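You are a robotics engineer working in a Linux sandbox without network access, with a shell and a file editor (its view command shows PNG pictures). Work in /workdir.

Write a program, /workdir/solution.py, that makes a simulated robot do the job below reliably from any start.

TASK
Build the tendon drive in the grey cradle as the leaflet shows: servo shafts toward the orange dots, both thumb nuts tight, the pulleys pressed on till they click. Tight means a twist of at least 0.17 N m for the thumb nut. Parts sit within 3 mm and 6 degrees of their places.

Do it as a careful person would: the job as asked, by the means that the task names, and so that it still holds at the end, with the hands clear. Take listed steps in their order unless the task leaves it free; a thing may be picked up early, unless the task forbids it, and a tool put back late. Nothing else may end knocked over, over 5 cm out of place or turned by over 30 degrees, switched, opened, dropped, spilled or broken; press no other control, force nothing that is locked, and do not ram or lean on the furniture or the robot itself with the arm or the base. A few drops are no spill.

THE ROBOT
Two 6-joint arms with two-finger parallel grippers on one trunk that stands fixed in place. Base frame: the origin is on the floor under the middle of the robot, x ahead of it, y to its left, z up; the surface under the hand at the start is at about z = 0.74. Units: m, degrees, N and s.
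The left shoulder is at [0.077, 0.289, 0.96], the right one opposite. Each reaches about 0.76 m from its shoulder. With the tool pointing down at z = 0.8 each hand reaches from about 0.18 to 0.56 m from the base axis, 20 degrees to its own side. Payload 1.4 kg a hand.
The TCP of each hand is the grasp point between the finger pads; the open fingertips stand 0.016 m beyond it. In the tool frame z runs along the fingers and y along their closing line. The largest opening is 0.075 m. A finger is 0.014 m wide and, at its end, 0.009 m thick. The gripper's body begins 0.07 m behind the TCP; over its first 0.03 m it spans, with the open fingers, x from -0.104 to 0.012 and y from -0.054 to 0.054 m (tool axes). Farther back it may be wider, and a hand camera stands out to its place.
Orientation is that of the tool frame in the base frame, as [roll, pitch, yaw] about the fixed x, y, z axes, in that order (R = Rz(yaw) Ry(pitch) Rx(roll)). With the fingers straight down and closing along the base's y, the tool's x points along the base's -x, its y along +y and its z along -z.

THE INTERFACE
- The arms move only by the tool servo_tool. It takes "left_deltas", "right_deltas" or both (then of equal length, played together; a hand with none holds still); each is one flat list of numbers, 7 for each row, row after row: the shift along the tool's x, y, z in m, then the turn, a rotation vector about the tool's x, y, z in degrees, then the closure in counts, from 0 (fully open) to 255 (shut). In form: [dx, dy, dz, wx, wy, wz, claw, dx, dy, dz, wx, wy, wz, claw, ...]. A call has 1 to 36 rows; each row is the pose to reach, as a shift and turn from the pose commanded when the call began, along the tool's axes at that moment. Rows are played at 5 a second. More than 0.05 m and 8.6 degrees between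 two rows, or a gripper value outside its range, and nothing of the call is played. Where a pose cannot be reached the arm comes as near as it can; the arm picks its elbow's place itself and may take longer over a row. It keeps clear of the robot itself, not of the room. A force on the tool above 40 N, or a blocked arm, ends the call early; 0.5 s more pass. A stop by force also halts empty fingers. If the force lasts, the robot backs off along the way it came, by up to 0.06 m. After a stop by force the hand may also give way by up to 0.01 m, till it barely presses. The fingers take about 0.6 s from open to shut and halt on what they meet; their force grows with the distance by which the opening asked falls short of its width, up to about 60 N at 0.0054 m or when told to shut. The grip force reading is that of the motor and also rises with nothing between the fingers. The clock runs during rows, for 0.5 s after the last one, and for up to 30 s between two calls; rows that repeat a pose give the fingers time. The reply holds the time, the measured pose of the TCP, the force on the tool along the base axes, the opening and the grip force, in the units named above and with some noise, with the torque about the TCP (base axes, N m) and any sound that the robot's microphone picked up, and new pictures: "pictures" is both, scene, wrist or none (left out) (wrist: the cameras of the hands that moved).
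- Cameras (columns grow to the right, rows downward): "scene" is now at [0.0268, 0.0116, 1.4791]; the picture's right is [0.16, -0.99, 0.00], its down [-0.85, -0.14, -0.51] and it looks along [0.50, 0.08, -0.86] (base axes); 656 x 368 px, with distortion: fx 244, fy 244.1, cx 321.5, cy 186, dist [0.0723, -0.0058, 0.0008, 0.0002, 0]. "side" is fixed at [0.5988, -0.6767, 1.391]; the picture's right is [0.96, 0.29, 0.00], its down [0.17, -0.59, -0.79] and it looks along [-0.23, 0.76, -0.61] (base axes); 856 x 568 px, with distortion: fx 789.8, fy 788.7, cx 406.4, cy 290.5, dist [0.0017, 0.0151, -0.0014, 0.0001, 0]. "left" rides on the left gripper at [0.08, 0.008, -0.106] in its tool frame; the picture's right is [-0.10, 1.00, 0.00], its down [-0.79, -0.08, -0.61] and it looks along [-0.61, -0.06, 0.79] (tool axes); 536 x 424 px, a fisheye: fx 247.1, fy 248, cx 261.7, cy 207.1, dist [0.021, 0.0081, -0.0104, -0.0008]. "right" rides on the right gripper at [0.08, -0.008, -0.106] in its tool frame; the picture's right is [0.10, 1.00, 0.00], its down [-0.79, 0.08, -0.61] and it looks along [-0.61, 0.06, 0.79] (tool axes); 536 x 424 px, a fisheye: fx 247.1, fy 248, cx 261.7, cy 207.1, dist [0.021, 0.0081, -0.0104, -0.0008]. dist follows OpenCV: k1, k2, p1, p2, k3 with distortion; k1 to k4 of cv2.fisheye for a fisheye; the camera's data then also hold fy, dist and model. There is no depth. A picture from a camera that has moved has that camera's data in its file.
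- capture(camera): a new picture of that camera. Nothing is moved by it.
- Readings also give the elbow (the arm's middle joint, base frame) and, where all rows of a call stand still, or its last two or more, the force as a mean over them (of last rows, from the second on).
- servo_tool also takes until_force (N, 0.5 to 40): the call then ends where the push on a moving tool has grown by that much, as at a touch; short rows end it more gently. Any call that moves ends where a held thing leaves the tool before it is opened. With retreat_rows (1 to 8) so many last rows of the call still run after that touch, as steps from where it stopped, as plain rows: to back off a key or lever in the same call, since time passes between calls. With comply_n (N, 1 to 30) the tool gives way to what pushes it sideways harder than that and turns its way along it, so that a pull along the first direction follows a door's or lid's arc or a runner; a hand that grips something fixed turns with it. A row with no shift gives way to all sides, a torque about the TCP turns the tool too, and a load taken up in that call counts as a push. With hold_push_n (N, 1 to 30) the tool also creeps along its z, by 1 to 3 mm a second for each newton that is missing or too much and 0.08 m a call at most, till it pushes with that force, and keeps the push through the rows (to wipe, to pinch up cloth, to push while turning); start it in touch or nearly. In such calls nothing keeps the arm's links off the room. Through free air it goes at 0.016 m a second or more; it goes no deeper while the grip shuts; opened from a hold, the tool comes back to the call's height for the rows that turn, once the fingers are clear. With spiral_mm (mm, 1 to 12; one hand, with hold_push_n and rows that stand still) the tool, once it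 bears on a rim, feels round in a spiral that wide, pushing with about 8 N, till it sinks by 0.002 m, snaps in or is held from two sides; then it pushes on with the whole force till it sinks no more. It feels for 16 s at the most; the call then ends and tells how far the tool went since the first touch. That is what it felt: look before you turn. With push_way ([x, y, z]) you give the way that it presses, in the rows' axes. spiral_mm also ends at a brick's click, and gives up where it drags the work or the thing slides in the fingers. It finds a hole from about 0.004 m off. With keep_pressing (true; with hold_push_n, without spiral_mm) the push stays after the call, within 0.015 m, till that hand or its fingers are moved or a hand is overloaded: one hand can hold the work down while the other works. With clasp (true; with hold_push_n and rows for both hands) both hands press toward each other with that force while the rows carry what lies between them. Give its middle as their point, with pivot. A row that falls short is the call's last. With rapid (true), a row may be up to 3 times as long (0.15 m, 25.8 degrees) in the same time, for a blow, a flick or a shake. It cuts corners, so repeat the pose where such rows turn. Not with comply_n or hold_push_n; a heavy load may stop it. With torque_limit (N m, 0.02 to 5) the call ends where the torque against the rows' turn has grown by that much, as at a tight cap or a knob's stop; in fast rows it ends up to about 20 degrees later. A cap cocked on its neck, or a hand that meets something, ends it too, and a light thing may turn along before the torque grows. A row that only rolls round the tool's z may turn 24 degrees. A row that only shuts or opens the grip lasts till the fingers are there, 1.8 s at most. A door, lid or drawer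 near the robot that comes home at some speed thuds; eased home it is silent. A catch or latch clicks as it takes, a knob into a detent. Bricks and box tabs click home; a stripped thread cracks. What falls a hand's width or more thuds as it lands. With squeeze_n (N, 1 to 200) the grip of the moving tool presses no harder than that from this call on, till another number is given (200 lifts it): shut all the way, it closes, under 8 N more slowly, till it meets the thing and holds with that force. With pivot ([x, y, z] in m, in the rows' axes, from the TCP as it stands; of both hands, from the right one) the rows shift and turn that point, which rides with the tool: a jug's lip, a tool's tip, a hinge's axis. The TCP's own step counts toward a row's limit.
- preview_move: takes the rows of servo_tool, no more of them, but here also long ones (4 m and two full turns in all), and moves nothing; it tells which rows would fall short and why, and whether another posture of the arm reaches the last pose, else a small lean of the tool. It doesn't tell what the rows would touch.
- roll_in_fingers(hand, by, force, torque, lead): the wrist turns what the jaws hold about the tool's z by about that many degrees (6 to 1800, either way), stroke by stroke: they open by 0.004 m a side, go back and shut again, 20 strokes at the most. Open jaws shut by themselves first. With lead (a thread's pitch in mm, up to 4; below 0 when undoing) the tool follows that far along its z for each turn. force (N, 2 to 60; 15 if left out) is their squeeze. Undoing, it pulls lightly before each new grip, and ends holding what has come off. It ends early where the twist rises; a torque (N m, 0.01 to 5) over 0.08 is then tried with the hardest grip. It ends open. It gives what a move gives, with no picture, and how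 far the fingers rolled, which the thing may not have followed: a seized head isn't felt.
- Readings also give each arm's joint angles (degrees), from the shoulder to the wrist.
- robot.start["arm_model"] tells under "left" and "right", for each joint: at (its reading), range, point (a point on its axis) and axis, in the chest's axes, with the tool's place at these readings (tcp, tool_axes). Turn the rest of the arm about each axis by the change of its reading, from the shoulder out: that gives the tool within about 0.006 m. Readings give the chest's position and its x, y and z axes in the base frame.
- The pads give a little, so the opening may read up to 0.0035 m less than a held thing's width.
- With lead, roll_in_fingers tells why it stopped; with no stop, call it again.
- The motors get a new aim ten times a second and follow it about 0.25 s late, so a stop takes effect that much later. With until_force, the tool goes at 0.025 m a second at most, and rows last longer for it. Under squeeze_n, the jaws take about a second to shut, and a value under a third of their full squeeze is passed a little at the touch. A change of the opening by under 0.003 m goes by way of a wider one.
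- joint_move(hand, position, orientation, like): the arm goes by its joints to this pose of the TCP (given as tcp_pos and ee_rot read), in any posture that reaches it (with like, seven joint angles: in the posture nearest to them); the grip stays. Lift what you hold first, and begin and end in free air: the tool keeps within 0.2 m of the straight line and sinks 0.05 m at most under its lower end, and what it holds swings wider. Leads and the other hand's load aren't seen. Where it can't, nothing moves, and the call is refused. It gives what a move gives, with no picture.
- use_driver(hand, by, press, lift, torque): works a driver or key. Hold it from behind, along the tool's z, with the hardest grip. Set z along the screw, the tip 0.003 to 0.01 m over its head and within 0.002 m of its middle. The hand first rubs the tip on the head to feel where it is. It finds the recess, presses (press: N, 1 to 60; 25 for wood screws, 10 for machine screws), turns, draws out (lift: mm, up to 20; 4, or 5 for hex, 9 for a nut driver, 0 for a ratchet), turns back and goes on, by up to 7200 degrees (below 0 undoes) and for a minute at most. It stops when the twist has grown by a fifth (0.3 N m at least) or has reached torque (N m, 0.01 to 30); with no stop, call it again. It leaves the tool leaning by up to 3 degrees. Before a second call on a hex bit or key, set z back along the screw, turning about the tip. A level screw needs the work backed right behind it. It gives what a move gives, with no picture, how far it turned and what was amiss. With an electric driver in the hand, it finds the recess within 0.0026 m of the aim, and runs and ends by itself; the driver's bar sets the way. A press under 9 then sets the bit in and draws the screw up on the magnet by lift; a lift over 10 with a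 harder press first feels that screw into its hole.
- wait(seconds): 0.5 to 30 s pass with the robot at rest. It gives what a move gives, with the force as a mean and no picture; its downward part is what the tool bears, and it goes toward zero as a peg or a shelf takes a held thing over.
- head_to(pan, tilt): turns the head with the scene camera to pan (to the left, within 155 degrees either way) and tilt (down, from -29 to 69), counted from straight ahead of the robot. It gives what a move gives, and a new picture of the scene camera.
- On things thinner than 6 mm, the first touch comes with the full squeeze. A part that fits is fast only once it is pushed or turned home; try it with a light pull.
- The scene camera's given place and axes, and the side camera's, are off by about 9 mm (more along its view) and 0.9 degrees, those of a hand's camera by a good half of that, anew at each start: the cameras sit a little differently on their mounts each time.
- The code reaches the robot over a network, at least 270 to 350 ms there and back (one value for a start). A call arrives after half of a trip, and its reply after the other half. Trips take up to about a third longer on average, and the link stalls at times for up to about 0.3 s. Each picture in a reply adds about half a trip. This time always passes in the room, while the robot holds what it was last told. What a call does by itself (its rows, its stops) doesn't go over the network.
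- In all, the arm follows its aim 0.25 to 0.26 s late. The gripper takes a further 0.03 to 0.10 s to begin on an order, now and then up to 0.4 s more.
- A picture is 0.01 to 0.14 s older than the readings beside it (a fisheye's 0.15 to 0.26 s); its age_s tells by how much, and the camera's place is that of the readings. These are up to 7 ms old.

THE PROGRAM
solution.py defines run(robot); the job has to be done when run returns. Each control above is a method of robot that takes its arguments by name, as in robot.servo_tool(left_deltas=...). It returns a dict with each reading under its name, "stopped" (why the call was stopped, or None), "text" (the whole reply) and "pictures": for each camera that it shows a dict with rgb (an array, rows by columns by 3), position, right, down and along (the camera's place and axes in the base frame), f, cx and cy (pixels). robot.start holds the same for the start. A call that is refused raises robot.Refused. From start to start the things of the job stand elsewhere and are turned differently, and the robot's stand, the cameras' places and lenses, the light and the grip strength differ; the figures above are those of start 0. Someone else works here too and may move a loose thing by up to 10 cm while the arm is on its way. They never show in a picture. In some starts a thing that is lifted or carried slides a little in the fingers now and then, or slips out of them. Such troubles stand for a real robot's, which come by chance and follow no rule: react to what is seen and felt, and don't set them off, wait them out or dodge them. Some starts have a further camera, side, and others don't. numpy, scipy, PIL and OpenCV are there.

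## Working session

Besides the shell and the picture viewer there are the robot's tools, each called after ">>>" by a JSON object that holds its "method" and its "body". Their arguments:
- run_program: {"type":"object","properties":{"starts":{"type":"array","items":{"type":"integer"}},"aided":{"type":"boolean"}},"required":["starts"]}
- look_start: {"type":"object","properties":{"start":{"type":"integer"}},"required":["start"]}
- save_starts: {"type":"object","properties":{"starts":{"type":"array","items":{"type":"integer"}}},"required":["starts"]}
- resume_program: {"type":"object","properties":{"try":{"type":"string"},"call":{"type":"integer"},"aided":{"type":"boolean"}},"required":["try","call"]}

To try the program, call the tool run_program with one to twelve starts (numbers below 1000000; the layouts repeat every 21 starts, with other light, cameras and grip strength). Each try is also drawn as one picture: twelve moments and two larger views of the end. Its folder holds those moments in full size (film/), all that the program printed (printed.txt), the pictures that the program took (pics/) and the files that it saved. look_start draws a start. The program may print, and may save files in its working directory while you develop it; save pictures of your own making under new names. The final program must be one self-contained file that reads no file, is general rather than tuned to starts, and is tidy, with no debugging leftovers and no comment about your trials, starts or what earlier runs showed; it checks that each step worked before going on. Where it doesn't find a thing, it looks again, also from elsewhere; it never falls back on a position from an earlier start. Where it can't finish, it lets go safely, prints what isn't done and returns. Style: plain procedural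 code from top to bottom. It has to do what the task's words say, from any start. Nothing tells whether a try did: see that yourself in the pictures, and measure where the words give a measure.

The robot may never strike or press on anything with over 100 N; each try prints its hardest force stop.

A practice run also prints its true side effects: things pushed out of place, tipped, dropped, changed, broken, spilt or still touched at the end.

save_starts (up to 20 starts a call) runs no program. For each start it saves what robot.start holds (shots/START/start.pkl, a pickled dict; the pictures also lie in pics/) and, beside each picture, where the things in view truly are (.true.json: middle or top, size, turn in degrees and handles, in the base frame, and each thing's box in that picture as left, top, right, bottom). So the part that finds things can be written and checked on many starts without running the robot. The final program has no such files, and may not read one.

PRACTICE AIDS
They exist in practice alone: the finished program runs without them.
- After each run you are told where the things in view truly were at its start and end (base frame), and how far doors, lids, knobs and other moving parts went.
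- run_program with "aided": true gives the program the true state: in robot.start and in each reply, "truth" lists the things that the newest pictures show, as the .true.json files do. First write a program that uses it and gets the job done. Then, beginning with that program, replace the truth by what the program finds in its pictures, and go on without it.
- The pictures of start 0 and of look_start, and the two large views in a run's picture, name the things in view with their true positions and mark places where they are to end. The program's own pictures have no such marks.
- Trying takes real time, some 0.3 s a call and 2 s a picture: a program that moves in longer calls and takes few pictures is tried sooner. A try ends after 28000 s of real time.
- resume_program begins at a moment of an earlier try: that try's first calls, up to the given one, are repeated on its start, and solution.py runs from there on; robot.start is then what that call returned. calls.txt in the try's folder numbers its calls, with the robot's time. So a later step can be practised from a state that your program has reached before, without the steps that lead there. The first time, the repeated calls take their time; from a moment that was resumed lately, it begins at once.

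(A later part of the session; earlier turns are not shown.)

```bash
cd /workdir; cat dev/src/3_vision.py
```

```text
# ---------------------------------------------------------------- pictures

FINGER_OUTLINE = np.array([[8.7, 20.8, -49.8], [8.2, 15.2, -35], [8.2, 9, -20.1], [7.5, 6.6, -12.2], [7.8, 4, 1.7], [7.6, 2, 13.7], [6, 1, 16],
                           [5.2, -0.1, 15.4], [-3.7, -0.2, 14.9], [-15.3, -0.5, 0.7], [-31.6, 0.4, -18.7], [-48.4, 1.6, -36.5]]) / 1e3


def contrast_table():
    """For each pair of tints, the mix of red, green and blue that rises by one from the first to the second and heeds shade
    little. A fourth number lets any change of colour count at the top of brass, which mirrors what is over it."""
    tints = TINTS.reshape(-1, 3)
    table = np.zeros((len(tints), len(tints), 4))
    for (a, one), (b, other) in itertools.product(enumerate(tints), repeat=2):
        if np.linalg.norm(other - one) > 50:
            mix = np.linalg.solve(300 * np.eye(3) + 0.06 * (np.outer(one, one) + np.outer(other, other)), other - one)
            table[a, b] = *mix / (mix @ (other - one)), 0.007 * (2 * BRASS + 1 in (a, b))
    return table


CONTRAST = contrast_table()


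def view_of(picture):
    """A picture with its colours balanced on the wood of the table, each pixel's paint, the lens and the camera's pose."""
    rgb = picture["rgb"].astype(np.float32)
    red, green, blue = rgb.transpose(2, 0, 1)
    wood = (red > 1.15 * green) & (red < 1.75 * green) & (green > 1.2 * blue) & (red > 70)
    if wood.sum() > 500:
        rgb *= TINTS[WOOD, 1] / np.median(rgb[wood], 0)
    red, green, blue = cv2.GaussianBlur(rgb, (0, 0), 0.7).transpose(2, 0, 1)
    total = red + green + blue + 15
    warm, ruddy = (red - blue) / total, (red + blue - 2 * green) / total
    paint = np.select([(warm > 0.3) & (ruddy > np.interp(total, (230, 370), (0.09, 0.0))),
                       (warm > 0.07) & (ruddy < -0.08) | (warm > 0.34) & (total > 100) & (total < 300),
                       total < 190, (warm < 0.13) & (total > 500), warm < 0.13], [ORANGE, BRASS, BLACK, WHITE, GREY], WOOD)
    clear = np.zeros(paint.shape, np.uint8)
    clear[4:-4, 4:-4] = 1
    if picture["model"] == "fisheye":
        rows, columns = np.indices(paint.shape)
        clear[np.hypot(columns - picture["cx"], rows - picture["cy"]) > 1.04 * picture["f"]] = 0
    axes = Rotation.from_matrix(np.column_stack([picture["right"], picture["down"], picture["along"]])).as_matrix()
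    return {"rgb": rgb, "paint": paint.astype(np.uint8), "clear": clear, "pose": frame(picture["position"], axes),
            "lens": {key: picture[key] for key in ("f", "fy", "cx", "cy", "dist", "model")}}


def project(view, points):
    """The pixels of points."""
    lens, k = view["lens"], view["lens"]["dist"]
    x, y, z = np.moveaxis((points - view["pose"][:3, 3]) @ view["pose"][:3, :3], -1, 0)
    if lens["model"] == "fisheye":
        off = np.hypot(x, y) + 1e-12
        angle = np.arctan2(off, z)
        square = np.minimum(angle * angle, 1.7)
        scale = angle * (1 + square * (k[0] + square * (k[1] + square * (k[2] + square * k[3])))) / off
        u, v = x * scale, y * scale
    else:
        x, y = x / np.maximum(z, 0.01), y / np.maximum(z, 0.01)
        square = np.minimum(x * x + y * y, 4.0)
        scale = 1 + square * (k[0] + square * (k[1] + square * k[4]))
        u = x * scale + 2 * k[2] * x * y + k[3] * (square + 2 * x * x)
        v = y * scale + k[2] * (square + 2 * y * y) + 2 * k[3] * x * y
    return np.stack([lens["f"] * u + lens["cx"], lens["fy"] * v + lens["cy"]], -1)


def pixels_at(image, spots):
    """What an image holds at the nearest pixels; zero outside it."""
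    column, row = np.moveaxis(np.rint(spots).astype(int), -1, 0)
    inside = (row >= 0) & (row < image.shape[0]) & (column >= 0) & (column < image.shape[1])
    return image[row * inside, column * inside] * inside


def hide_fingers(view, mount, gap):
    """Marks the pixels that the camera's own gripper covers."""
    one = np.vstack([[[9, 28, -62], [9, 27, -52]], FINGER_OUTLINE * 1e3]) / 1e3 + [0, gap / 2, 0]
    rim = project(dict(view, pose=mount), np.vstack([one, one[::-1] * [1, -1, 1]]))
    rows = view["clear"].shape[0]
    cover = cv2.fillPoly(np.zeros_like(view["clear"]), [np.rint(np.vstack([rim, [rim[-1, 0], rows], [rim[0, 0], rows]])).astype(np.int32)], 1)
    view["clear"] = view["clear"] * (1 - cv2.dilate(cover, np.ones((7, 7), np.uint8)))


# ---------------------------------------------------------------- fitting shapes to a picture

def edges_of(view, thing, others, pixels=3.0):
    """The edges of a thing that the camera should see: their points on the thing, normals in the picture, colour mixes and weights."""
    eye, pose, f = view["pose"][:3, 3], thing["pose"], view["lens"]["f"]
    own_eye = carry(inv(pose), eye)
    own, ways = outline(SHAPES[thing["kind"]], own_eye, pixels * np.linalg.norm(own_eye) / f)
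    keep = pixels_at(view["clear"], project(view, carry(pose, own))) > 0
    own, points, ways = own[keep], carry(pose, own[keep]), ways[keep] @ pose[:3, :3].T
    spot, reach = project(view, points), np.linalg.norm(points - eye, axis=1)
    rays = (points - eye) / reach[:, None]
    aside = np.cross(rays, ways)
    slant = np.linalg.norm(aside, axis=1)
    aside /= slant[:, None] + 1e-9
    along = project(view, points + 1e-4 * ways) - spot
    normal = along[:, ::-1] * [1, -1] / (np.linalg.norm(along, axis=1)[:, None] + 1e-12)
    normal *= np.sign(((project(view, points + 1e-4 * aside) - spot) * normal).sum(1))[:, None]
    fan = np.concatenate([rays + aside * k / f for k in (0, -0.4, 0.4, -2.5, 2.5)])
    depth, tint = (found.reshape(5, -1) for found in cast([thing] + [other for other in others if other is not thing], eye, fan))
    mix = CONTRAST[tint[1], tint[2]]
    weight = np.where((tint[1] == tint[3]) & (tint[2] == tint[4]), 1.0, 0.3) * np.where(tint[1] // 2 == tint[2] // 2, 0.6, 1.0)
    keep = (depth[0] > reach - 0.0006) & (slant > 0.25) & (depth[1:3].min(0) < reach + 0.004) & mix.any(1)
    return own[keep], normal[keep], mix[keep], weight[keep]


def find_edges(view, spot, normal, mix, radius):
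    """How far along its normal each edge really lies, in pixels, and how clear it is there, from 0 to 1."""
    steps = np.arange(-radius - 1.5, radius + 1.6, 0.5)
    profile = 0
    for slide in (-1.0, 0.0, 1.0):
        at = (spot + slide * normal[:, ::-1] * [1, -1])[:, None] + steps[:, None] * normal[:, None]
        profile = profile + cv2.remap(view["rgb"], at.astype(np.float32), None, cv2.INTER_LINEAR, borderMode=cv2.BORDER_REPLICATE) / 3
    change = (profile[:, 4:] + profile[:, 3:-1] - profile[:, 1:-3] - profile[:, :-4]) / 2
    rise = np.maximum(np.einsum("nkc,nc->nk", change, mix[:, :3]), np.linalg.norm(change, axis=2) * mix[:, 3:])
    left, middle, right, steps = rise[:, :-2], rise[:, 1:-1], rise[:, 2:], steps[3:-3]
    peaks = np.where((middle >= left) & (middle > right) & (middle > 0), middle, 0)
    best = np.arange(len(spot)), (np.minimum(peaks, 0.5) * np.exp(-0.8 * (steps / radius) ** 2)).argmax(1)
    between_steps = np.clip((right[best] - left[best]) / (2 * middle[best] - left[best] - right[best] + 1e-9), -1, 1)
    return steps[best[1]] + 0.25 * between_steps, np.clip(peaks[best] / 0.22, 0, 1) ** 2


def slopes(view, points, normal, about):
    """How each edge moves along its normal in the picture as its point is shifted along and turned round the axes of a frame."""
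    spot = project(view, points)
    pull = np.column_stack([((project(view, points + 1e-5 * axis) - spot) * normal).sum(1) / 1e-5 for axis in about[:3, :3].T])
    return np.hstack([pull, np.cross(carry(inv(about), points), pull)])


def fit(views, thing, others, about, spread, radii=(5, 3, 2, 2)):
    """Moves a thing till its edges lie on those in the pictures. It is expected to stay within `spread` (three shifts
    in mm, three turns) along the axes of the frame `about`. Gives the thing as found, with the share of edges met."""
    stiffness = np.diag(1 / np.concatenate([np.array(spread[:3]) / 1e3, np.radians(spread[3:])]) ** 2)
    step, found, others = np.zeros(6), dict(thing, share=0.0), [other for other in others if other is not thing]
    for radius in radii:
        rows = []
        for view in views:
            own, normal, mix, weight = edges_of(view, found, others)
            points = carry(found["pose"], own)
            if len(points) >= 6:
                slope, sight = slopes(view, points, normal, about), (points.mean(0) - view["pose"][:3, 3]) @ about[:3, :3]
                if thing["kind"] in SMALL:  # its size in the picture doesn't tell how far off it is
                    slope[:, :3] -= np.outer(slope[:, :3] @ sight, sight) / (sight @ sight)
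                rows.append((*find_edges(view, project(view, points), normal, mix, radius), weight, slope))
        if not rows:
            return dict(thing, share=0.0)
        (off, clarity, weight, slope), change = map(np.concatenate, zip(*rows)), np.zeros(6)
        for _ in range(5):
            trust = min(2, 50 * len(rows) / weight.sum()) * weight * clarity / (1 + (3 * (off - slope @ change) / radius) ** 2)
            change = np.linalg.solve(slope.T @ (slope * trust[:, None]) + stiffness, slope.T @ (trust * off) - stiffness @ step)
        step = step + change
        found = dict(thing, pose=about @ frame(step[:3], rot(step[3:])) @ inv(about) @ thing["pose"],
                     share=(weight * clarity * (np.abs(off - slope @ change) < 1.0)).sum() / weight.sum())
    return found


def search(view, thing, others, reach, yaws, blur):
    """Slides and turns a thing about the table; gives the pose where its edges answer the picture best."""
    if blur not in view:
        view[blur] = np.gradient(cv2.GaussianBlur(view["rgb"], (0, 0), blur), axis=(1, 0))
    step = blur * np.linalg.norm(thing["pose"][:3, 3] - view["pose"][:3, 3]) / view["lens"]["f"]
    steps = np.arange(-int(reach / step), int(reach / step) + 1) * step
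    shifts = np.array([(x, y, 0) for x in steps for y in steps if np.hypot(x, y) <= reach])
    others, best = [other for other in others if other is not thing], (-9.0, thing["pose"])
    for yaw in yaws:
        pose = spun(thing["pose"], thing["pose"][:3, 3], yaw)
        own, normal, mix, weight = edges_of(view, dict(thing, pose=pose), others, 2 * blur)
        if len(own) > 3:
            at = project(view, carry(pose, own)[:, None] + shifts).astype(np.float32)
            rise = sum(np.einsum("nkc,nc->nk", cv2.remap(slope, at, None, cv2.INTER_LINEAR), mix[:, :3] * normal[:, [k]]) for k, slope in enumerate(view[blur]))
            score = weight @ np.clip(2.5 * blur * rise, -0.1, 0.6) / weight.sum()
            if score.max() > best[0]:
                best = score.max(), frame(shifts[score.argmax()]) @ pose
    return best[1]


def find_mount(mount, views):
    """Where a hand's camera sits on its tool, from the outline of the fingers in its pictures."""
    counts = np.maximum(2, np.linalg.norm(np.diff(FINGER_OUTLINE, axis=0), axis=1) // 0.0015).astype(int)
    ways = np.repeat(np.diff(FINGER_OUTLINE, axis=0), counts, 0)
    outer = np.repeat(FINGER_OUTLINE[:-1], counts, 0) + ways * np.concatenate([(np.arange(n) + 0.5) / n for n in counts])[:, None]
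    stiffness, step = np.diag(1 / np.array([0.003, 0.003, 0.005, 0.005, 0.005, 0.005]) ** 2), np.zeros(6)
    for radius in (25, 20, 12, 8, 5, 4, 3, 2, 2):
        matrix, pull = stiffness.copy(), -stiffness @ step
        for view, side in itertools.product(views, (-1, 1)):
            view = dict(view, pose=mount @ frame(step[:3], rot(step[3:])))
            points = (outer + [0, view["gap"] / 2, 0]) * [1, side, 1]
            spot = project(view, points)
            along = project(view, points + 1e-3 * ways * [1, side, 1]) - spot
            normal = along[:, ::-1] * [-side, side] / np.linalg.norm(along, axis=1)[:, None]
            off, clarity = find_edges(view, spot, normal, np.tile(CONTRAST[2 * BLACK, 2 * WOOD], (len(spot), 1)), radius)
            slope, trust = -slopes(view, points, normal, view["pose"]), 0.3 * clarity / (1 + (3 * off / radius) ** 2)
            matrix += slope.T @ (slope * trust[:, None])
            pull += slope.T @ (trust * off)
        step = step + np.linalg.solve(matrix, pull)
    return mount @ frame(step[:3], rot(step[3:]))


# ---------------------------------------------------------------- finding things

STEP = 0.004
GRID = np.stack(np.meshgrid(np.arange(0.16, 0.92, STEP), np.arange(-0.6, 0.64, STEP), [TABLE], indexing="ij"), -1)[:, :, 0]
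LOOKS = {  # paints, half the footprint along x and y, the height at which it is taken, the height of the foot, headings to try
    "cradle": ((GREY, BLACK), (0.045, 0.1), 0.012, 0.0, 12), "plate": ((WHITE,), (0.023, 0.098), 0.019, REST_HEIGHT, 18),
    "servo": ((BLACK, GREY), (0.022, 0.014), 0.022, 0.0, 6), "nut": ((BRASS, WHITE), (0.012, 0.012), 0.009, 0.0, 1),
    "pulley": ((ORANGE,), (0.013, 0.013), 0.009, 0.0, 1)}
ON_TABLE = (25, 25, 0.05, 0.01, 0.01, 15)
ON_TABLE_NEARBY = (15, 15, 1.2, 0.3, 0.3, 10)


def covered(view, things, points):
    """Whether one of the things lies in the line of sight to each point."""
    rays = points.reshape(-1, 3) - view["pose"][:3, 3]
    return (cast(things, view["pose"][:3, 3], rays)[0] < 9).reshape(points.shape[:-1])


def likely_places(view, kind, known, count, bare):
    """Poses on the table where a patch of the kind's paint and size lies on bare wood."""
    paints, half, height, foot, headings = LOOKS[kind]
    points = GRID + UP * height
    spots = project(view, points)
    clear = (pixels_at(view["clear"], spots) > 0) & ~covered(view, known, points)
    paint = pixels_at(view["paint"], spots)
    own, foreign = (np.isin(paint, paints) & clear).astype(np.float32), ((paint != WOOD) & clear).astype(np.float32)
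    radius = int((np.hypot(*half) + 0.04) / STEP)
    window = np.moveaxis(np.mgrid[-radius:radius + 1, -radius:radius + 1], 0, -1) * STEP
    yaws, answers = np.arange(headings) * 180 / headings, []
    for yaw in yaws:
        beyond = (np.abs(window @ yawed(yaw)[:2, :2]) - half).max(-1)
        inside, around = (beyond < 0).astype(np.float32), ((beyond > 0.01) & (beyond < 0.03)).astype(np.float32)
        seen = cv2.filter2D(clear.astype(np.float32), -1, around) + 0.1 * around.sum()
        answers.append(cv2.filter2D(own, -1, inside / inside.sum()) - 1.2 * cv2.filter2D(foreign, -1, around) / seen)
    answer, poses = np.max(answers, 0) * bare, []
    while len(poses) < count and answer.max() > 0.15:
        cell = np.unravel_index(answer.argmax(), answer.shape)
        poses.append(frame(GRID[cell] + UP * foot, yawed(yaws[np.argmax([each[cell] for each in answers])])))
        answer[np.linalg.norm(GRID - GRID[cell], axis=-1) < 1.3 * max(half)] = 0
    return poses


def faces_forward(view, thing):
    """Tells a thing from its half turn by the shaft, the holes or the dots; above zero if it lies as given."""
    marks, mix = {"servo": ([[10, 0, z] for z in (46, 48, 49.4)], (0.5, 0.5, -1)),
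                  "plate": ([[10 * end, y, 4.5] for end, y in POCKETS], (0, 0, -1)),
                  "cradle": ([[38.4 * end, y, 6] for end, y in POCKETS] + [[26.3 * end, y, 24] for end, y in POCKETS], (1, 0, -1))}[thing["kind"]]
    spots = project(view, carry(thing["pose"], np.array([marks, np.multiply(marks, [-1, -1, 1])]) / 1e3))
    level = cv2.remap(view["rgb"], spots.astype(np.float32), None, cv2.INTER_LINEAR) @ mix
    return ((level[0] - level[1]) * pixels_at(view["clear"], spots).min(0)).mean()


def locate(view, thing, others, reach, turn, spread=ON_TABLE):
    """Looks for a thing within reach and turn of its pose. Gives it as found, with the share of its edges that were met."""
    size = np.linalg.norm(BOUNDS[thing["kind"]]["hi"][:2])
    pixel = np.linalg.norm(thing["pose"][:3, 3] - view["pose"][:3, 3]) / view["lens"]["f"]
    blur = 1.0 if pixel > 0.002 else 2.0 if size < 0.05 else 3.0
    steps = 0 if thing["kind"] in ROUND else int(np.ceil(turn / min(12, np.degrees(3 * blur * pixel / size))))
    others = [other for other in others if other is not thing]
    found = dict(thing, pose=search(view, thing, others, reach, np.linspace(-turn, turn, 2 * steps + 1) * (steps > 0), blur))
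    return fit([view], found, others, found["pose"], spread, (4 * blur, 3 * blur, 2 * blur, 3, 2, 2))


def recognize(view, thing, others, reach, spread):
    """Like locate, for a thing of which it isn't known which end is which."""
    found = locate(view, thing, others, reach, 90 if thing["kind"] == "servo" else 10, spread)
    if thing["kind"] not in ROUND and faces_forward(view, found) < 0:
        found["pose"] = found["pose"] @ frame(turn=yawed(180))
    return locate(view, found, [other for other in others if other is not thing], 0.0, 0, spread)


def find(view, kind, known, count, bare=1.0, spread=ON_TABLE):
    """The things of a kind that a picture shows on the bare table besides the known ones, the clearest first."""
    found = [recognize(view, thing_at(kind, pose), known, 0.016, spread) for pose in likely_places(view, kind, known, count + 2, bare)]
    kept = []
    for thing in sorted(found, key=lambda thing: -thing["share"]):
        if all(apart(thing["pose"], other["pose"])[0] > 0.018 for other in kept):
            kept.append(thing)
    return kept[:count]
```

```bash
cd /workdir; cat dev/src/4_planning.py dev/src/5_arms.py
```

```text
# ---------------------------------------------------------------- choosing grasps

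def gripper_points():
    """Points on the gripper in mm: x, y, z, and how far each moves with the opening."""
    points = []
    for z in range(16, -45, -4):
        front, thick = np.interp(-z, (-16, -1, 19, 36, 45), (-6, -16, -32, -49, -62)), np.interp(-z, (-16, 12, 35, 50), (8, 9, 16, 22))
        points += itertools.product(np.linspace(front, 7.5, int(-front / 7) + 3), (0, thick), [z])
    points += itertools.product(np.linspace(-100, 8, 8), (0, 12, 25), [-45])
    fingers = [(x, y * side, z, side / 2) for x, y, z in points for side in (-1, 1)]
    body = itertools.product(np.linspace(-104, 12, 6), np.linspace(-54, 54, 6), [-70], [0])
    camera = [(x, y, z, 0) for x, z in ((70, -113), (80, -106), (90, -98), (98, -108), (105, -118)) for y in range(-21, 22, 7)]
    return np.array([*fingers, *body, *camera], float)


GRIPPER = gripper_points()
MARGINS, CRAMPED = (2, 4, 7, 12, 20), (np.inf, 9, 5, 2.5, 1, 0)  # room beside the gripper in mm; the cost by how many of these it has
HOVER, LOOSE = 0.055, 0.007
SPINS = np.array([frame(turn=yawed(angle)) for angle in range(0, 360, 10)])


def gripper_at(poses, gap):
    """The gripper's points for a tool pose, or for a stack of them."""
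    points = GRIPPER[:, :3] / 1e3 + np.outer(GRIPPER[:, 3], [0, gap, 0])
    return points @ np.swapaxes(poses[..., :3, :3], -1, -2) + poses[..., None, :3, 3]


def grasp_at(heading, tilt, place, lowest):
    """The tool's pose on a thing, with the pads at a place and their lowest corner at a height."""
    turn = tool_turn(heading, tilt)
    return frame([*(place - 0.008 * turn[:2, 2]), lowest - 0.016 * turn[2, 2] + 0.007 * abs(turn[2, 0])], turn)


def grasps_for(kind):
    """For each way to hold a part: the tool's pose on it, the width there, the opening to come with, the cost,
    and whether the part can be fitted so or only be brought nearer."""
    if kind == "servo":
        rows = [(grasp_at(heading, tilt, (0, 0), 0.0215), 0.0196, 0.034, tilt / 12, tilt <= 35) for heading in (0, 180) for tilt in range(0, 56, 5)]
        rows += [(grasp_at(heading, tilt, (0, 0), 0.0215), 0.054, 0.068, 3 + tilt / 12, False) for heading in (90, 270) for tilt in range(0, 56, 5)]
        rows += [(grasp_at(90 - 90 * end + skew, 55, (-0.012 * end, 0), 0.0215), 0.0196, 0.04, 9, False) for end in (-1, 1) for skew in (-14, 0, 14)]
    elif kind == "plate":
        rows = [(grasp_at(heading, tilt, (0, along / 1e3), lowest), 0.0468, 0.062, abs(tilt) / 15 + abs(along) / 10 + (lowest > 0), True)
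                for heading in (-90, 90) for tilt in range(-20, 41, 10) for along in range(-40, 41, 10) for lowest in (-0.004, 0.0001)]
        for one, other in itertools.permutations(np.array(POCKETS) * [0.01, 0.001], 2):  # the fingers' corners in two of the holes
            pitch, heading = np.linalg.norm(other - one), np.degrees(np.arctan2(*(other - one) * [-1, 1]))
            rows += [(grasp_at(heading, tilt, (one + other) / 2, 0.001), pitch - 0.014, pitch - 0.009, 6 + abs(tilt - 45) / 5, False) for tilt in (35, 40, 45)]
    else:
        width, lowest = 2 * BOUNDS[kind]["hi"][0], 0.003 if kind == "nut" else 0.002
        rows = [(grasp_at(0, tilt, (0, 0), lowest), width, width + 0.014, tilt / 8, tilt <= 30) for tilt in range(0, 51, 5)]
        rows += [(grasp_at(0, tilt, (-0.001, 0), (tilt - 49) / 1e3), width, width + 0.014, tilt - 44, False) for tilt in (52, 54, 56)]
    return dict(zip(("pose", "width", "gap", "cost", "fits"), map(np.array, zip(*rows))))


GRASPS = {kind: grasps_for(kind) for kind in ("servo", "plate", "nut", "pulley")}


def cells_of(points):
    return ((points[..., :2] - GRID[0, 0, :2] + STEP / 2) * 1e3)[..., ::-1]


def reliefs_of(ground, things):
    """Maps of the height of all that stands on the table, a pixel to a mm, each widened by one of the margins."""
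    heights = cv2.resize(ground, None, fx=STEP * 1e3, fy=STEP * 1e3, interpolation=cv2.INTER_NEAREST)
    solids = [carry(thing["pose"], outline([shape], np.ones(3), 0.002)[0]) for thing in things for shape in SHAPES[thing["kind"]]]
    for points in sorted(solids, key=lambda points: points[:, 2].max()):
        cv2.fillConvexPoly(heights, cv2.convexHull(np.rint(cells_of(points)).astype(np.int32)), points[:, 2].max() - TABLE + 0.002)
    reliefs = []
    for growth in np.diff((0, *MARGINS)):
        heights = cv2.dilate(heights, cv2.getStructuringElement(cv2.MORPH_ELLIPSE, (2 * growth + 1, 2 * growth + 1)))
        reliefs.append(heights)
    return reliefs


def room_in_joints(arm, poses):
    """By how many degrees the joint nearest to its limit stays within it."""
    joints = joints_for(arm["hand"], poses)
    return np.minimum(joints - np.maximum(LOW, LOW + arm["offsets"]), HIGH + arm["offsets"] - joints).min(-1)


def costs_at(arm, poses, gaps, reliefs, hover=HOVER):
    """How ill the tool comes down to each of a stack of poses; infinite where it can't."""
    room = np.minimum(room_in_joints(arm, poses), room_in_joints(arm, raised(poses, hover)))
    costs = np.where(room > 0, 3 / (1 + np.abs(room) / 4), np.inf)
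    gaps = np.broadcast_to(gaps, costs.shape)
    for gap in np.unique(gaps):
        some = (room > 0) & (gaps == gap)
        points = gripper_at(poses[some], gap)
        cells = cells_of(points)
        costs[some] += np.take(CRAMPED, sum((points[..., 2] - TABLE > pixels_at(relief, cells)).all(-1) for relief in reliefs))
    return costs


def grasp_costs(arm, kind, pose, gaps, reliefs, hover=HOVER):
    """The costs of all grasps of a part at a pose, by grasp and by spin; only round parts have more than one spin."""
    spins = SPINS if kind in ROUND else SPINS[:1]
    return costs_at(arm, pose @ spins @ GRASPS[kind]["pose"][:, None], gaps[:, None], reliefs, hover)


def longest_stroke(costs):
    """The spin at which the longest clockwise run of possible spins begins, and its length in degrees."""
    runs = [np.argmax(np.isinf(np.roll(costs[::-1], first + 1))) for first in range(len(costs))]
    return int(np.argmax(runs)), 10 * (max(runs) - 1)


def fitting_costs(arm, kind, pose, reliefs):
    """Like grasp_costs, for putting a part in its place in the cradle; a nut needs room for long strokes."""
    costs = grasp_costs(arm, kind, pose, GRASPS[kind]["width"] + LOOSE, reliefs, 0.04) + np.where(GRASPS[kind]["fits"], 0, np.inf)[:, None]
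    for row in costs if kind == "nut" else ():
        first, length = longest_stroke(np.where(row < 8, row, np.inf))
        row[:] = np.inf
        row[first] = 400 / length if length >= 40 else np.inf
    return costs


def best_move(arm, thing, picking, goal, placing):
    """The cheapest grasp to take a thing to a goal with, given the costs at both ends."""
    grasps = GRASPS[thing["kind"]]
    totals = picking.min(1) + placing.min(1) + grasps["cost"]
    best = totals.argmin()
    return {"arm": arm, "thing": thing, "cost": totals[best], "width": grasps["width"][best], "gap": grasps["gap"][best], "grasp": grasps["pose"][best],
            "spin": SPINS[picking[best].argmin()], "goal": goal @ SPINS[placing[best].argmin()], "place": None}


def free_spots(job, kind, reliefs):
    """Poses for a part on the bare table, clear of all else; the nearer to the cradle and the robot, the earlier."""
    spots = GRID[::8, ::8].reshape(-1, 3)
    spots = spots[np.argsort(np.linalg.norm(spots - job["built"][0]["pose"][:3, 3] + [0.1, 0, 0], axis=1))][:400]
    poses = np.array([frame(spot) for spot in spots])[:, None] @ SPINS[::36 if kind in ROUND else 3]
    footprint = np.stack(np.meshgrid(*np.linspace(BOUNDS[kind]["lo"], BOUNDS[kind]["hi"], 12).T[:2], 0), -1).reshape(-1, 3)
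    return poses[~pixels_at(reliefs[-1], cells_of(footprint @ np.swapaxes(poses[..., :3, :3], -1, -2) + poses[..., None, :3, 3])).any(-1)]


def plan_move(job, kind, places, things):
    """The best next move: one of the things, all of a kind, to one of the places, or to a spot from which it can get there."""
    arms, cradle = job["arms"], job["built"][0]["pose"]
    reliefs = reliefs_of(job["ground"], job["built"] + job["loose"])
    ends = [(arm, number, cradle @ place, fitting_costs(arm, kind, cradle @ place, reliefs)) for arm in arms for number, place in places.items()]

    def direct_move(thing, picking):
        return min((dict(best_move(arm, thing, picking[arm["hand"]], goal, placing), place=number)
                    for arm, number, goal, placing in ends), key=lambda move: move["cost"])

    def picking_at(pose, reliefs):
        return {arm["hand"]: grasp_costs(arm, kind, pose, GRASPS[kind]["gap"], reliefs) for arm in arms}

    starts = [(thing, picking_at(thing["pose"], reliefs_of(job["ground"], job["built"] + [other for other in job["loose"] if other is not thing])))
              for thing in things]
    best = min((direct_move(thing, picking) for thing, picking in starts), key=lambda move: move["cost"])
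    spots = free_spots(job, kind, reliefs)[:600] if best["cost"] > 13 else []
    for pose in spots[::11 if len(spots) > 400 else 5 if len(spots) > 200 else 1]:
        there = picking_at(pose, reliefs)
        onward = direct_move(thing_at(kind, pose), there)["cost"] + 6
        for (thing, picking), arm in itertools.product(starts, arms):
            move = best_move(arm, thing, picking[arm["hand"]], pose, there[arm["hand"]])
            best = min(best, dict(move, cost=move["cost"] / 2 + onward), key=lambda move: move["cost"])
    return best


# ---------------------------------------------------------------- moving an arm

FRICTION = np.array([0.12, 0.38, 0.25, 0.28, 0.13, 0.19])  # by how much each joint trails its command
STIFFNESS = np.radians([75, 75, 75, 11, 11, 11])  # N m for each degree
TRAVEL_HEIGHT = TABLE + 0.08


class Setback(Exception):
    """A step has not worked."""


def read_pose(reply, hand):
    return frame(reply[hand + "_tcp_pos"], Rotation.from_euler("xyz", reply[hand + "_ee_rot"], degrees=True).as_matrix())


def new_arm(robot, hand):
    read = read_pose(robot.start, hand)
    mount = inv(read) @ view_of(robot.start["pictures"][hand])["pose"]
    return {"robot": robot, "hand": hand, "reply": robot.start, "command": read, "opening": 0.075, "offsets": np.zeros(6),
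            "trim": np.eye(4), "mount": mount, "load": None, "parked": False}


def as_true(arm, read):
    return arm["trim"] @ pose_at(arm["hand"], joints_for(arm["hand"], read) + arm["offsets"])


def as_read(arm, true):
    return pose_at(arm["hand"], joints_for(arm["hand"], inv(arm["trim"]) @ true) - arm["offsets"])


def tool_of(arm):
    return as_true(arm, read_pose(arm["reply"], arm["hand"]))


def aim_of(arm):
    return as_true(arm, arm["command"])


def gap_of(arm):
    return arm["reply"][arm["hand"] + "_finger_gap"]


def load_of(arm):
    """The held part where it is now."""
    return thing_at(arm["load"]["kind"], tool_of(arm) @ arm["load"]["pose"])


def play(arm, poses, **options):
    """Commands the true poses, one to a row."""
    hand, arm["parked"] = arm["hand"], False
    for first in range(0, len(poses), 20):
        goals = [as_read(arm, pose) for pose in poses[first:first + 20]]
        steps = [inv(arm["command"]) @ goal for goal in goals]
        rows = [float(value) for step in steps for value in (*step[:3, 3], *np.degrees(rotvec(step)), round(255 - 3400 * arm["opening"]))]
        arm["reply"], arm["command"] = arm["robot"].servo_tool(**{hand + "_deltas": rows}, **options), goals[-1]
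        if arm["reply"]["stopped"] or "out of reach" in arm["reply"]["text"]:
            arm["command"] = read_pose(arm["reply"], hand)
            raise Setback(f"the {hand} arm was stopped: {arm['reply']['stopped'] or 'out of reach'}")


def path(poses, step=0.035):
    """Rows that lead through the poses from the first on, none longer than step."""
    rows = []
    for begin, end in zip(poses, poses[1:]):
        distance, angle = apart(begin, end)
        count = int(max(distance / step, angle / 7)) + 1
        rows += [between(begin, end, (k + 1) / count) for k in range(count)]
    return rows


def go(arm, goal, step=0.035):
    play(arm, path([aim_of(arm), goal], step) + [goal])


def open_to(arm, opening):
    arm["opening"] = float(np.clip(opening, 0, 0.075))
    play(arm, [aim_of(arm)] * 2)


def steer(arm, goal, step=0.02):
    """Goes straight to a pose, commanding each joint as far beyond it as it will trail."""
    now, wanted, aim = (joints_for(arm["hand"], pose) for pose in (tool_of(arm), goal, aim_of(arm)))
    way = np.sign(wanted - now) * (np.abs(wanted - now) > 0.04)
    go(arm, pose_at(arm["hand"], wanted + np.where(way, way * np.clip(way * (aim - now), FRICTION, 5 * FRICTION), aim - now)), step)


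def settle(arm, goal, tolerance=0.001):
    """Steers to a pose in free air till the readings agree with it."""
    for _ in range(4):
        steer(arm, goal)
        distance, angle = apart(tool_of(arm), goal)
        if distance < tolerance and angle < 0.6:
            break
    note("    settled", _ + 1, mm(tool_of(arm)[:3, 3] - goal[:3, 3]), round(angle, 2))  # dev


def bearing(arm, pose, force):
    """The command with which the soft arm, held up at a pose, presses straight down with a force."""
    joints = joints_for(arm["hand"], pose)
    levers = np.array([(pose_at(arm["hand"], joints + step) - pose)[2] @ [*PADS, 1] for step in 0.01 * np.eye(6)]) / np.radians(0.01)
    return pose_at(arm["hand"], joints - force * levers / STIFFNESS)


def lowest_at(arm, pose):
    """The height of the lowest point of the gripper and of what it holds."""
    points = gripper_at(pose, 0.075)
    if arm["load"]:
        bounds = BOUNDS[arm["load"]["kind"]]
        points = np.vstack([points, carry(pose @ arm["load"]["pose"], list(itertools.product(*zip(bounds["lo"], bounds["hi"]))))])
    return points[:, 2].min()


def travel(arm, goal):
    """Goes to a pose by the joints, with the shoulder raised as far as it takes to pass over all things."""
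    begin, end = joints_for(arm["hand"], aim_of(arm)), joints_for(arm["hand"], goal)
    distance, angle = apart(aim_of(arm), goal)
    poses = []
    for joints in np.linspace(begin, end, int(max(distance / 0.03, np.abs(end - begin).max() / 6)) + 2) if distance > 0.02 or angle > 12 else ():
        while lowest_at(arm, pose_at(arm["hand"], joints)) < TRAVEL_HEIGHT:
            joints = joints - [0, 0.3, 0, 0, 0, 0]
        poses.append(pose_at(arm["hand"], joints))
    play(arm, path([aim_of(arm), *poses, goal], 0.045) + [goal])


def park(arm):
    """Takes the arm out of the head camera's way."""
    if not arm["parked"]:
        pose = frame([0.27, 0.3 * SIDE[arm["hand"]], 1.14], tool_turn(0, 38))
        arm["trim"] = np.eye(4)
        travel(arm, as_true(arm, pose))
        turn = Rotation.from_matrix(pose[:3, :3]).as_euler("xyz", degrees=True)
        arm["reply"] = arm["robot"].joint_move(hand=arm["hand"], position=pose[:3, 3].tolist(), orientation=turn.tolist(),
                                               like=list(arm["reply"][arm["hand"] + "_joint angles"]))
        arm["command"], arm["parked"] = pose, True


def look(arm):
    """A picture from the hand's camera, placed where that truly is."""
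    play(arm, [aim_of(arm)], pictures="wrist")
    view = dict(view_of(arm["reply"]["pictures"][arm["hand"]]), pose=tool_of(arm) @ arm["mount"], gap=gap_of(arm))
    hide_fingers(view, arm["mount"], view["gap"])
    return view


def viewpoints(arm, point, distance):
    """Tool poses from which the camera sees a point, from the rightmost heading to the leftmost, each as steep as can be."""
    bearing, poses = np.degrees(np.arctan2(*(point - shoulder_of(arm["hand"]))[1::-1])), []
    for heading in bearing + np.arange(-60, 61, 10):
        choices = [frame(point - distance * turn[:, 2], turn) for turn in (tool_turn(heading, tilt) for tilt in range(5, 56, 5))]
        choices = [raised(pose, max(0, TRAVEL_HEIGHT + 0.01 - lowest_at(arm, pose))) for pose in choices]
        poses += [pose for pose in choices if room_in_joints(arm, pose) > 5][:1]
    return poses
```

```bash
cd /workdir; cat dev/src/6_survey.py dev/src/7_handling.py dev/src/8_run.py
```

```text
# ---------------------------------------------------------------- getting one's bearings

OFFSET_SPREAD = np.array([1.0, 1.5, 1.5, 2.0, 1.5, 3.5])
SURE = 0.55  # the share of its edges that a thing must show to be taken for real


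def head_view(job, pan=0.0, tilt=56.0):
    """A picture from the head with both arms out of its way; once the cradle's place is known, the camera's is set by it."""
    for arm in job["arms"]:
        park(arm)
    view = view_of(job["robot"].head_to(pan=pan, tilt=tilt)["pictures"]["scene"])
    if job["built"]:
        cradle = job["built"][0]
        seen = locate(view, cradle, job["built"], 0.04, 4)
        view["pose"] = cradle["pose"] @ inv(seen["pose"]) @ view["pose"]
    return view


def ground_in(view, known):
    """The heights of what bounds the bare table: pale boards and walls are tall, other things low, the floor nothing."""
    paint = pixels_at(view["paint"], project(view, GRID))
    unknown = ~covered(view, known, GRID)
    rough = cv2.morphologyEx(((paint != WOOD) & unknown).astype(np.uint8), cv2.MORPH_OPEN, np.ones((21, 21), np.uint8)) > 0
    floor = np.cumsum(~rough, 0) == 0
    pale = rough & (cv2.blur((rough & np.isin(paint, (WHITE, GREY))).astype(np.float32), (21, 21)) > 0.25)
    tall = np.minimum(3.5 * STEP * np.cumsum(pale, 0), 0.4) * pale
    return cv2.dilate(np.maximum(tall, np.where(floor, 1e-5, 0.04) * rough).astype(np.float32), np.ones((3, 5), np.uint8))


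def solve_offsets(job, sights):
    """The joints' offsets and the cradle's place that agree best with how the hand cameras saw the cradle."""
    def cradle_at(guess):
        return frame([*guess[:2], TABLE], yawed(guess[2]))

    def misses(guess):
        rows = [guess[3:] / np.tile(OFFSET_SPREAD, 2), (guess[:3] - first) / [0.02, 0.02, 2]]
        for number, joints, seen in sights:
            arm = job["arms"][number]
            miss = inv(cradle_at(guess)) @ pose_at(arm["hand"], joints + guess[3:].reshape(2, 6)[number]) @ arm["mount"] @ seen
            rows += [miss[:3, 3] / 0.0008, np.degrees(rotvec(miss)) / 0.25]
        return np.concatenate(rows)

    first = job["first guess"]
    best = least_squares(misses, [*first, *np.zeros(12)], x_scale=[0.01, 0.01] + [1] * 13, loss="soft_l1", f_scale=2)
    job["built"][0]["pose"] = cradle_at(best.x)
    for arm, offsets in zip(job["arms"], best.x[3:].reshape(2, 6)):
        arm["offsets"] = offsets
    note("  solved", mm(best.x[:2]), np.round(best.x[2:], 1), "worst", np.round(np.abs(best.fun[15:]).max(), 1))  # dev


def calibrate(job):
    """Finds the cradle, and lets each hand look at it from three sides."""
    for pan, tilt in ((0, 56), (20, 50), (-20, 62), (0, 42)):
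        found = find(head_view(job, pan, tilt), "cradle", [], 1)
        if found and found[0]["share"] > 0.45:
            break
    else:
        raise Setback("the cradle was not found")
    job["built"], job["first guess"], sights = found, np.array([*found[0]["pose"][:2, 3], yaw_of(found[0]["pose"])]), []
    for number, arm in enumerate(job["arms"]):
        given, views = arm["mount"], []
        for share in (0.5, 0.0, 1.0, 0.25, 0.75):
            poses = viewpoints(arm, job["built"][0]["pose"][:3, 3] + 0.02 * UP, 0.11)
            if not poses or sum(sight[0] == number for sight in sights) == 3:
                break
            travel(arm, poses[round(share * (len(poses) - 1))])
            views.append(look(arm))
            arm["mount"] = find_mount(given, views)
            view = dict(views[-1], pose=tool_of(arm) @ arm["mount"])
            seen = locate(view, job["built"][0], [], 0.07, 12, (20, 20, 20, 5, 5, 8))
            seen = fit([view], seen, [], seen["pose"], (20, 20, 20, 5, 5, 8))
            note(arm["hand"], "cradle", round(seen["share"], 2), mm(seen["pose"][:3, 3] - job["built"][0]["pose"][:3, 3]))  # dev
            show("cradle", view, [seen])  # dev
            if seen["share"] > SURE:
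                sights.append((number, joints_for(arm["hand"], read_pose(arm["reply"], arm["hand"])), inv(view["pose"]) @ seen["pose"]))
                solve_offsets(job, sights)
        park(arm)
    job["arms"] = [arm for number, arm in enumerate(job["arms"]) if sum(sight[0] == number for sight in sights) > 1]
    if not job["arms"]:
        raise Setback("the hand cameras did not find the cradle")


def missing(job, kind):
    """The places for this kind of part that are still empty, by their numbers."""
    taken = [thing["place"] for thing in job["built"] if thing["kind"] == kind]
    return {number: place for number, place in enumerate(PLACES[kind]) if number not in taken}


def survey(job, pan=0.0, tilt=56.0):
    """Finds the loose parts with the head camera; what a hand has measured stays if the head agrees."""
    view, earlier, bare = head_view(job, pan, tilt), job["loose"], 1.0
    loose = [thing for thing in earlier if thing["kind"] == "rest" and thing.get("bare")]
    for kind in ("plate", "servo", "pulley", "nut"):
        for thing in find(view, kind, job["built"] + loose, len(missing(job, kind)), bare) if missing(job, kind) else ():
            same = [old for old in earlier if old["kind"] == kind and old.get("measured") and np.linalg.norm((old["pose"] - thing["pose"])[:2, 3]) < 0.016]
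            if same or thing["share"] > SURE:
                loose.append((same + [thing])[0])
        if kind == "plate":
            if not any(thing["kind"] == "rest" for thing in loose):
                loose += [thing_at("rest", raised(thing["pose"], -REST_HEIGHT)) for thing in loose]
            job["ground"] = ground_in(view, job["built"] + loose)
            bare = job["ground"] == 0
    job["loose"] = loose
    note("survey", [(thing["kind"][:2], *mm(thing["pose"][:2, 3], 0), round(thing.get("share", 0), 2)) for thing in loose])  # dev
    show("survey", view, job["built"] + loose)  # dev


# ---------------------------------------------------------------- taking and putting parts

PADS = np.array([0, 0, 0.008])
IN_FINGERS = (0.7, 0.3, 2.0, 0.5, 1.5, 0.5)


def replace(job, old, new):
    job["loose"] = [thing for thing in job["loose"] if thing is not old] + ([new] if new else [])


def inspect(job, move):
    """Measures the part of a move and its neighbours with the hand's camera. Gives the picture and the part."""
    arm, thing = move["arm"], move["thing"]
    for other in job["arms"]:
        if other is not arm:
            park(other)
    grasp = thing["pose"] @ move["spin"] @ move["grasp"]
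    arm["opening"] = 0.06
    travel(arm, min(viewpoints(arm, thing["pose"][:3, 3] + 0.015 * UP, 0.1), key=lambda pose: apart(pose, grasp)[1]))
    view = look(arm)
    found = recognize(view, thing, job["built"] + job["loose"], 0.02, ON_TABLE_NEARBY)
    note("  inspect", round(found["share"], 2), mm((found["pose"] - thing["pose"])[:3, 3]), round(apart(found["pose"], thing["pose"])[1]))  # dev
    show("inspect", view, [found], job["built"])  # dev
    if found["share"] < SURE:
        replace(job, thing, None)
        raise Setback(f"the {thing['kind']} is not where it was")
    found["measured"] = True
    replace(job, thing, found)
    for other in job["loose"]:
        if other["kind"] == "rest" and thing["kind"] == "plate" and not other.get("bare"):
            other["pose"] = raised(found["pose"], -REST_HEIGHT)
        elif other is not found and other["kind"] != "rest" and apart(other["pose"], found["pose"])[0] < 0.13:
            seen = locate(view, other, job["built"] + job["loose"], 0.012, 10, ON_TABLE_NEARBY)
            other.update(seen if seen["share"] > 0.7 else {})
    return view, found


def measure_load(job, arm, view):
    """Fits the held part in a picture, allowing for its having slid down in the fingers. Gives the share of edges met."""
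    tool, load = tool_of(arm), arm["load"]
    about = frame(carry(tool, PADS), yawed(yaw_of(tool[:, 1:]) - 90))
    fits = [fit([view], thing_at(load["kind"], raised(tool @ load["taken"], -slide)), job["built"] + job["loose"], about, IN_FINGERS, (4, 3, 2, 2))
            for slide in (0, 0.004, 0.008)]
    seen = fits[np.argmax([each["share"] - 0.04 * number for number, each in enumerate(fits)])]
    change = inv(about) @ seen["pose"] @ inv(tool @ load["taken"]) @ about  # dev
    note("    load", [round(each["share"], 2) for each in fits], mm(change[:3, 3]), np.round(np.degrees(rotvec(change)), 1), "gap", mm(gap_of(arm)), truth_miss(arm, seen))  # dev
    if seen["share"] > 0.3:
        load["pose"] = inv(tool) @ seen["pose"]
    return seen["share"]


def fetch(job, move, earlier):
    """Takes up the part of a move, of which there is an earlier picture."""
    arm, thing = move["arm"], move["thing"]
    grasp, others = move["spin"] @ move["grasp"], [other for other in job["built"] + job["loose"] if other is not thing]
    arm["opening"] = move["gap"]
    travel(arm, raised(thing["pose"] @ grasp, HOVER))
    view = look(arm)
    found = locate(view, thing, others, 0.008, 0, ON_TABLE_NEARBY)
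    if found["share"] < SURE:
        show("lost", view, [found], others)  # dev
        replace(job, thing, None)
        raise Setback(f"the {thing['kind']} is not where it was")
    upright = frame([*found["pose"][:2, 3], foot_height(found)], yawed(yaw_of(found["pose"])))
    found = fit([earlier, view], dict(found, pose=upright), others, upright, ON_TABLE_NEARBY)
    note("  hover", round(found["share"], 2), mm(found["pose"][:3, 3]), mm((found["pose"] - thing["pose"])[:3, 3]), round(yaw_of(found["pose"]), 1))  # dev
    show("hover", view, [found], others)  # dev
    target = found["pose"] @ grasp
    settle(arm, raised(target, 0.025), 0.002)
    settle(arm, target, 0.0012)
    open_to(arm, 0)
    note("  gripped", mm(gap_of(arm)), mm(move["width"]), arm["reply"][arm["hand"] + "_grip_force"], mm((tool_of(arm) - target)[:3, 3]))  # dev
    replace(job, thing, None)
    if abs(gap_of(arm) - move["width"] + 0.001) > 0.004:
        open_to(arm, move["gap"])
        raise Setback(f"the fingers missed the {thing['kind']}")
    arm["load"] = thing_at(thing["kind"], frame((inv(tool_of(arm)) @ target)[:3, 3] * [1, 0, 1]) @ inv(move["grasp"]))
    arm["load"].update(gap=gap_of(arm), taken=arm["load"]["pose"])
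    for other in job["loose"]:
        other["bare"] = other.get("bare") or thing["kind"] == "plate"
    go(arm, raised(aim_of(arm), HOVER), 0.015)
    view = look(arm)
    measure_load(job, arm, view)
    show("lifted", view, [load_of(arm)], others)  # dev


def foot_height(thing):
    return TABLE + REST_HEIGHT * (thing["kind"] == "plate" and thing["pose"][2, 3] > TABLE + REST_HEIGHT / 2)


def holding_at(arm, pose):
    """The tool's pose that has the held part at a pose."""
    return pose @ inv(arm["load"]["pose"])


def let_go(arm, opening):
    """Takes the strain off the arm, opens the fingers and lifts them clear."""
    go(arm, tool_of(arm))
    open_to(arm, opening)
    arm["load"] = None
    go(arm, raised(tool_of(arm), 0.04), 0.015)


def set_down(job, move):
    """Puts the held part on the table."""
    arm = move["arm"]
    travel(arm, raised(holding_at(arm, move["goal"]), HOVER))
    measure_load(job, arm, look(arm))
    steer(arm, holding_at(arm, raised(move["goal"], 0.008)))
    steer(arm, holding_at(arm, raised(move["goal"], -0.005)), 0.005)
    note("  set down", mm((load_of(arm)["pose"] - move["goal"])[:3, 3]))  # dev
    job["loose"].append(dict(thing_at(move["thing"]["kind"], move["goal"]), measured=True))
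    let_go(arm, move["gap"])


# ---------------------------------------------------------------- fitting parts in the cradle

ENTRY = {"servo": 0.018, "plate": 0.0165, "nut": 0.012, "pulley": 0.006}  # how high over its place a part first meets the work


def look_at_work(job, arm):
    """A picture of the cradle, by which the arm's readings are trimmed."""
    view, cradle = look(arm), job["built"][0]
    others = job["built"] + job["loose"] + ([load_of(arm)] if arm["load"] else [])
    about = frame([*tool_of(arm)[:2, 3], TABLE + 0.03])
    seen = fit([view], cradle, others, about, (2, 2, 2, 0.5, 0.5, 0.5), (8, 5, 3, 2, 2))
    change = inv(about) @ cradle["pose"] @ inv(seen["pose"]) @ about  # dev
    note("    work", round(seen["share"], 2), mm(change[:3, 3]), np.round(np.degrees(rotvec(change)), 1))  # dev
    if seen["share"] > 0.4:
        arm["trim"] = cradle["pose"] @ inv(seen["pose"]) @ arm["trim"]
    return dict(view, pose=tool_of(arm) @ arm["mount"])


def miss_of(arm, goal):
    """How far the held part lies from a goal, in the goal's axes."""
    return (inv(goal) @ load_of(arm)["pose"])[:3, 3]


def line_up(job, arm, goal):
    """Brings the held part to a pose over the cradle by the camera."""
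    for _ in range(3):
        settle(arm, holding_at(arm, goal), 0.0008)
        view = look_at_work(job, arm)
        measure_load(job, arm, view)
        note("  lined", mm((load_of(arm)["pose"] - goal)[:3, 3]), np.round(np.degrees(rotvec(inv(goal) @ load_of(arm)["pose"])), 1))  # dev
        show("line", view, [load_of(arm), *job["built"]], job["loose"])  # dev
        if np.linalg.norm(miss_of(arm, goal)[:2]) < 0.0008:
            break


def report(arm, goal, tag):  # dev
    note("   ", tag, mm((load_of(arm)["pose"] - goal)[:3, 3]), np.round(np.degrees(rotvec(inv(goal) @ load_of(arm)["pose"])), 1), "F", arm["reply"][arm["hand"] + "_wrist_force"], "T", arm["reply"][arm["hand"] + "_torque"], sound(arm))  # dev


def insert(job, arm, goal):
    """Lowers the held part into its place, feeling round for the way in."""
    entry = ENTRY[arm["load"]["kind"]]
    travel(arm, raised(holding_at(arm, goal), entry + 0.025))
    measure_load(job, arm, look_at_work(job, arm))
    for attempt in range(3):
        line_up(job, arm, raised(goal, entry + 0.005))
        steer(arm, holding_at(arm, raised(goal, entry - 0.008)), 0.004)
        report(arm, goal, "down")  # dev
        middle = aim_of(arm)
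        for radius in (0.003, 0.005):
            if miss_of(arm, goal)[2] > entry - 0.003:
                play(arm, [frame(radius * np.array([np.cos(angle), np.sin(angle), 0])) @ middle for angle in np.radians(range(0, 400, 30))] + [middle])
                report(arm, goal, "felt")  # dev
        if miss_of(arm, goal)[2] < entry - 0.003:
            go(arm, raised(middle, -entry - 0.008), 0.006)
            report(arm, goal, "pushed")  # dev
            view = look_at_work(job, arm)
            measure_load(job, arm, view)
            report(arm, goal, "seen")  # dev
            show("seated", view, [load_of(arm), *job["built"]], job["loose"])  # dev
            return
        view = look_at_work(job, arm)
        measure_load(job, arm, view)
        report(arm, goal, "stuck")  # dev
        show("stuck", view, [load_of(arm), *job["built"]], job["loose"])  # dev
        go(arm, raised(tool_of(arm), 0.01))
    raise Setback("it does not go in")


# ---------------------------------------------------------------- the job

def move_next(job, kind):
    """Takes one part of a kind to its place, or nearer to it."""
    survey(job)
    move = plan_move(job, kind, missing(job, kind), [thing for thing in job["loose"] if thing["kind"] == kind])
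    for _ in range(2):
        tell(move)  # dev
        arm = move["arm"]
        view, thing = inspect(job, move)
        move = plan_move(job, kind, missing(job, kind), [thing])
        if move["arm"] is arm:
            break
    tell(move)  # dev
    fetch(job, move, view)
    if move["place"] is None:
        set_down(job, move)
        return
    checkpoint(job, move, "held")  # dev
    insert(job, move["arm"], move["goal"])
    let_go(move["arm"], move["width"] + LOOSE)
    job["built"].append(dict(thing_at(kind, move["goal"]), place=move["place"]))


def run(robot):
    job = {"robot": robot, "arms": [new_arm(robot, hand) for hand in SIDE], "built": [], "loose": []}
    calibrate(job)
    for kind in ("servo", "plate"):
        checkpoint(job, None, kind)  # dev
        for _ in range(7):
            if missing(job, kind):
                move_next(job, kind)
    for arm in job["arms"]:
        park(arm)
    checkpoint(job, None, "end")  # dev
```

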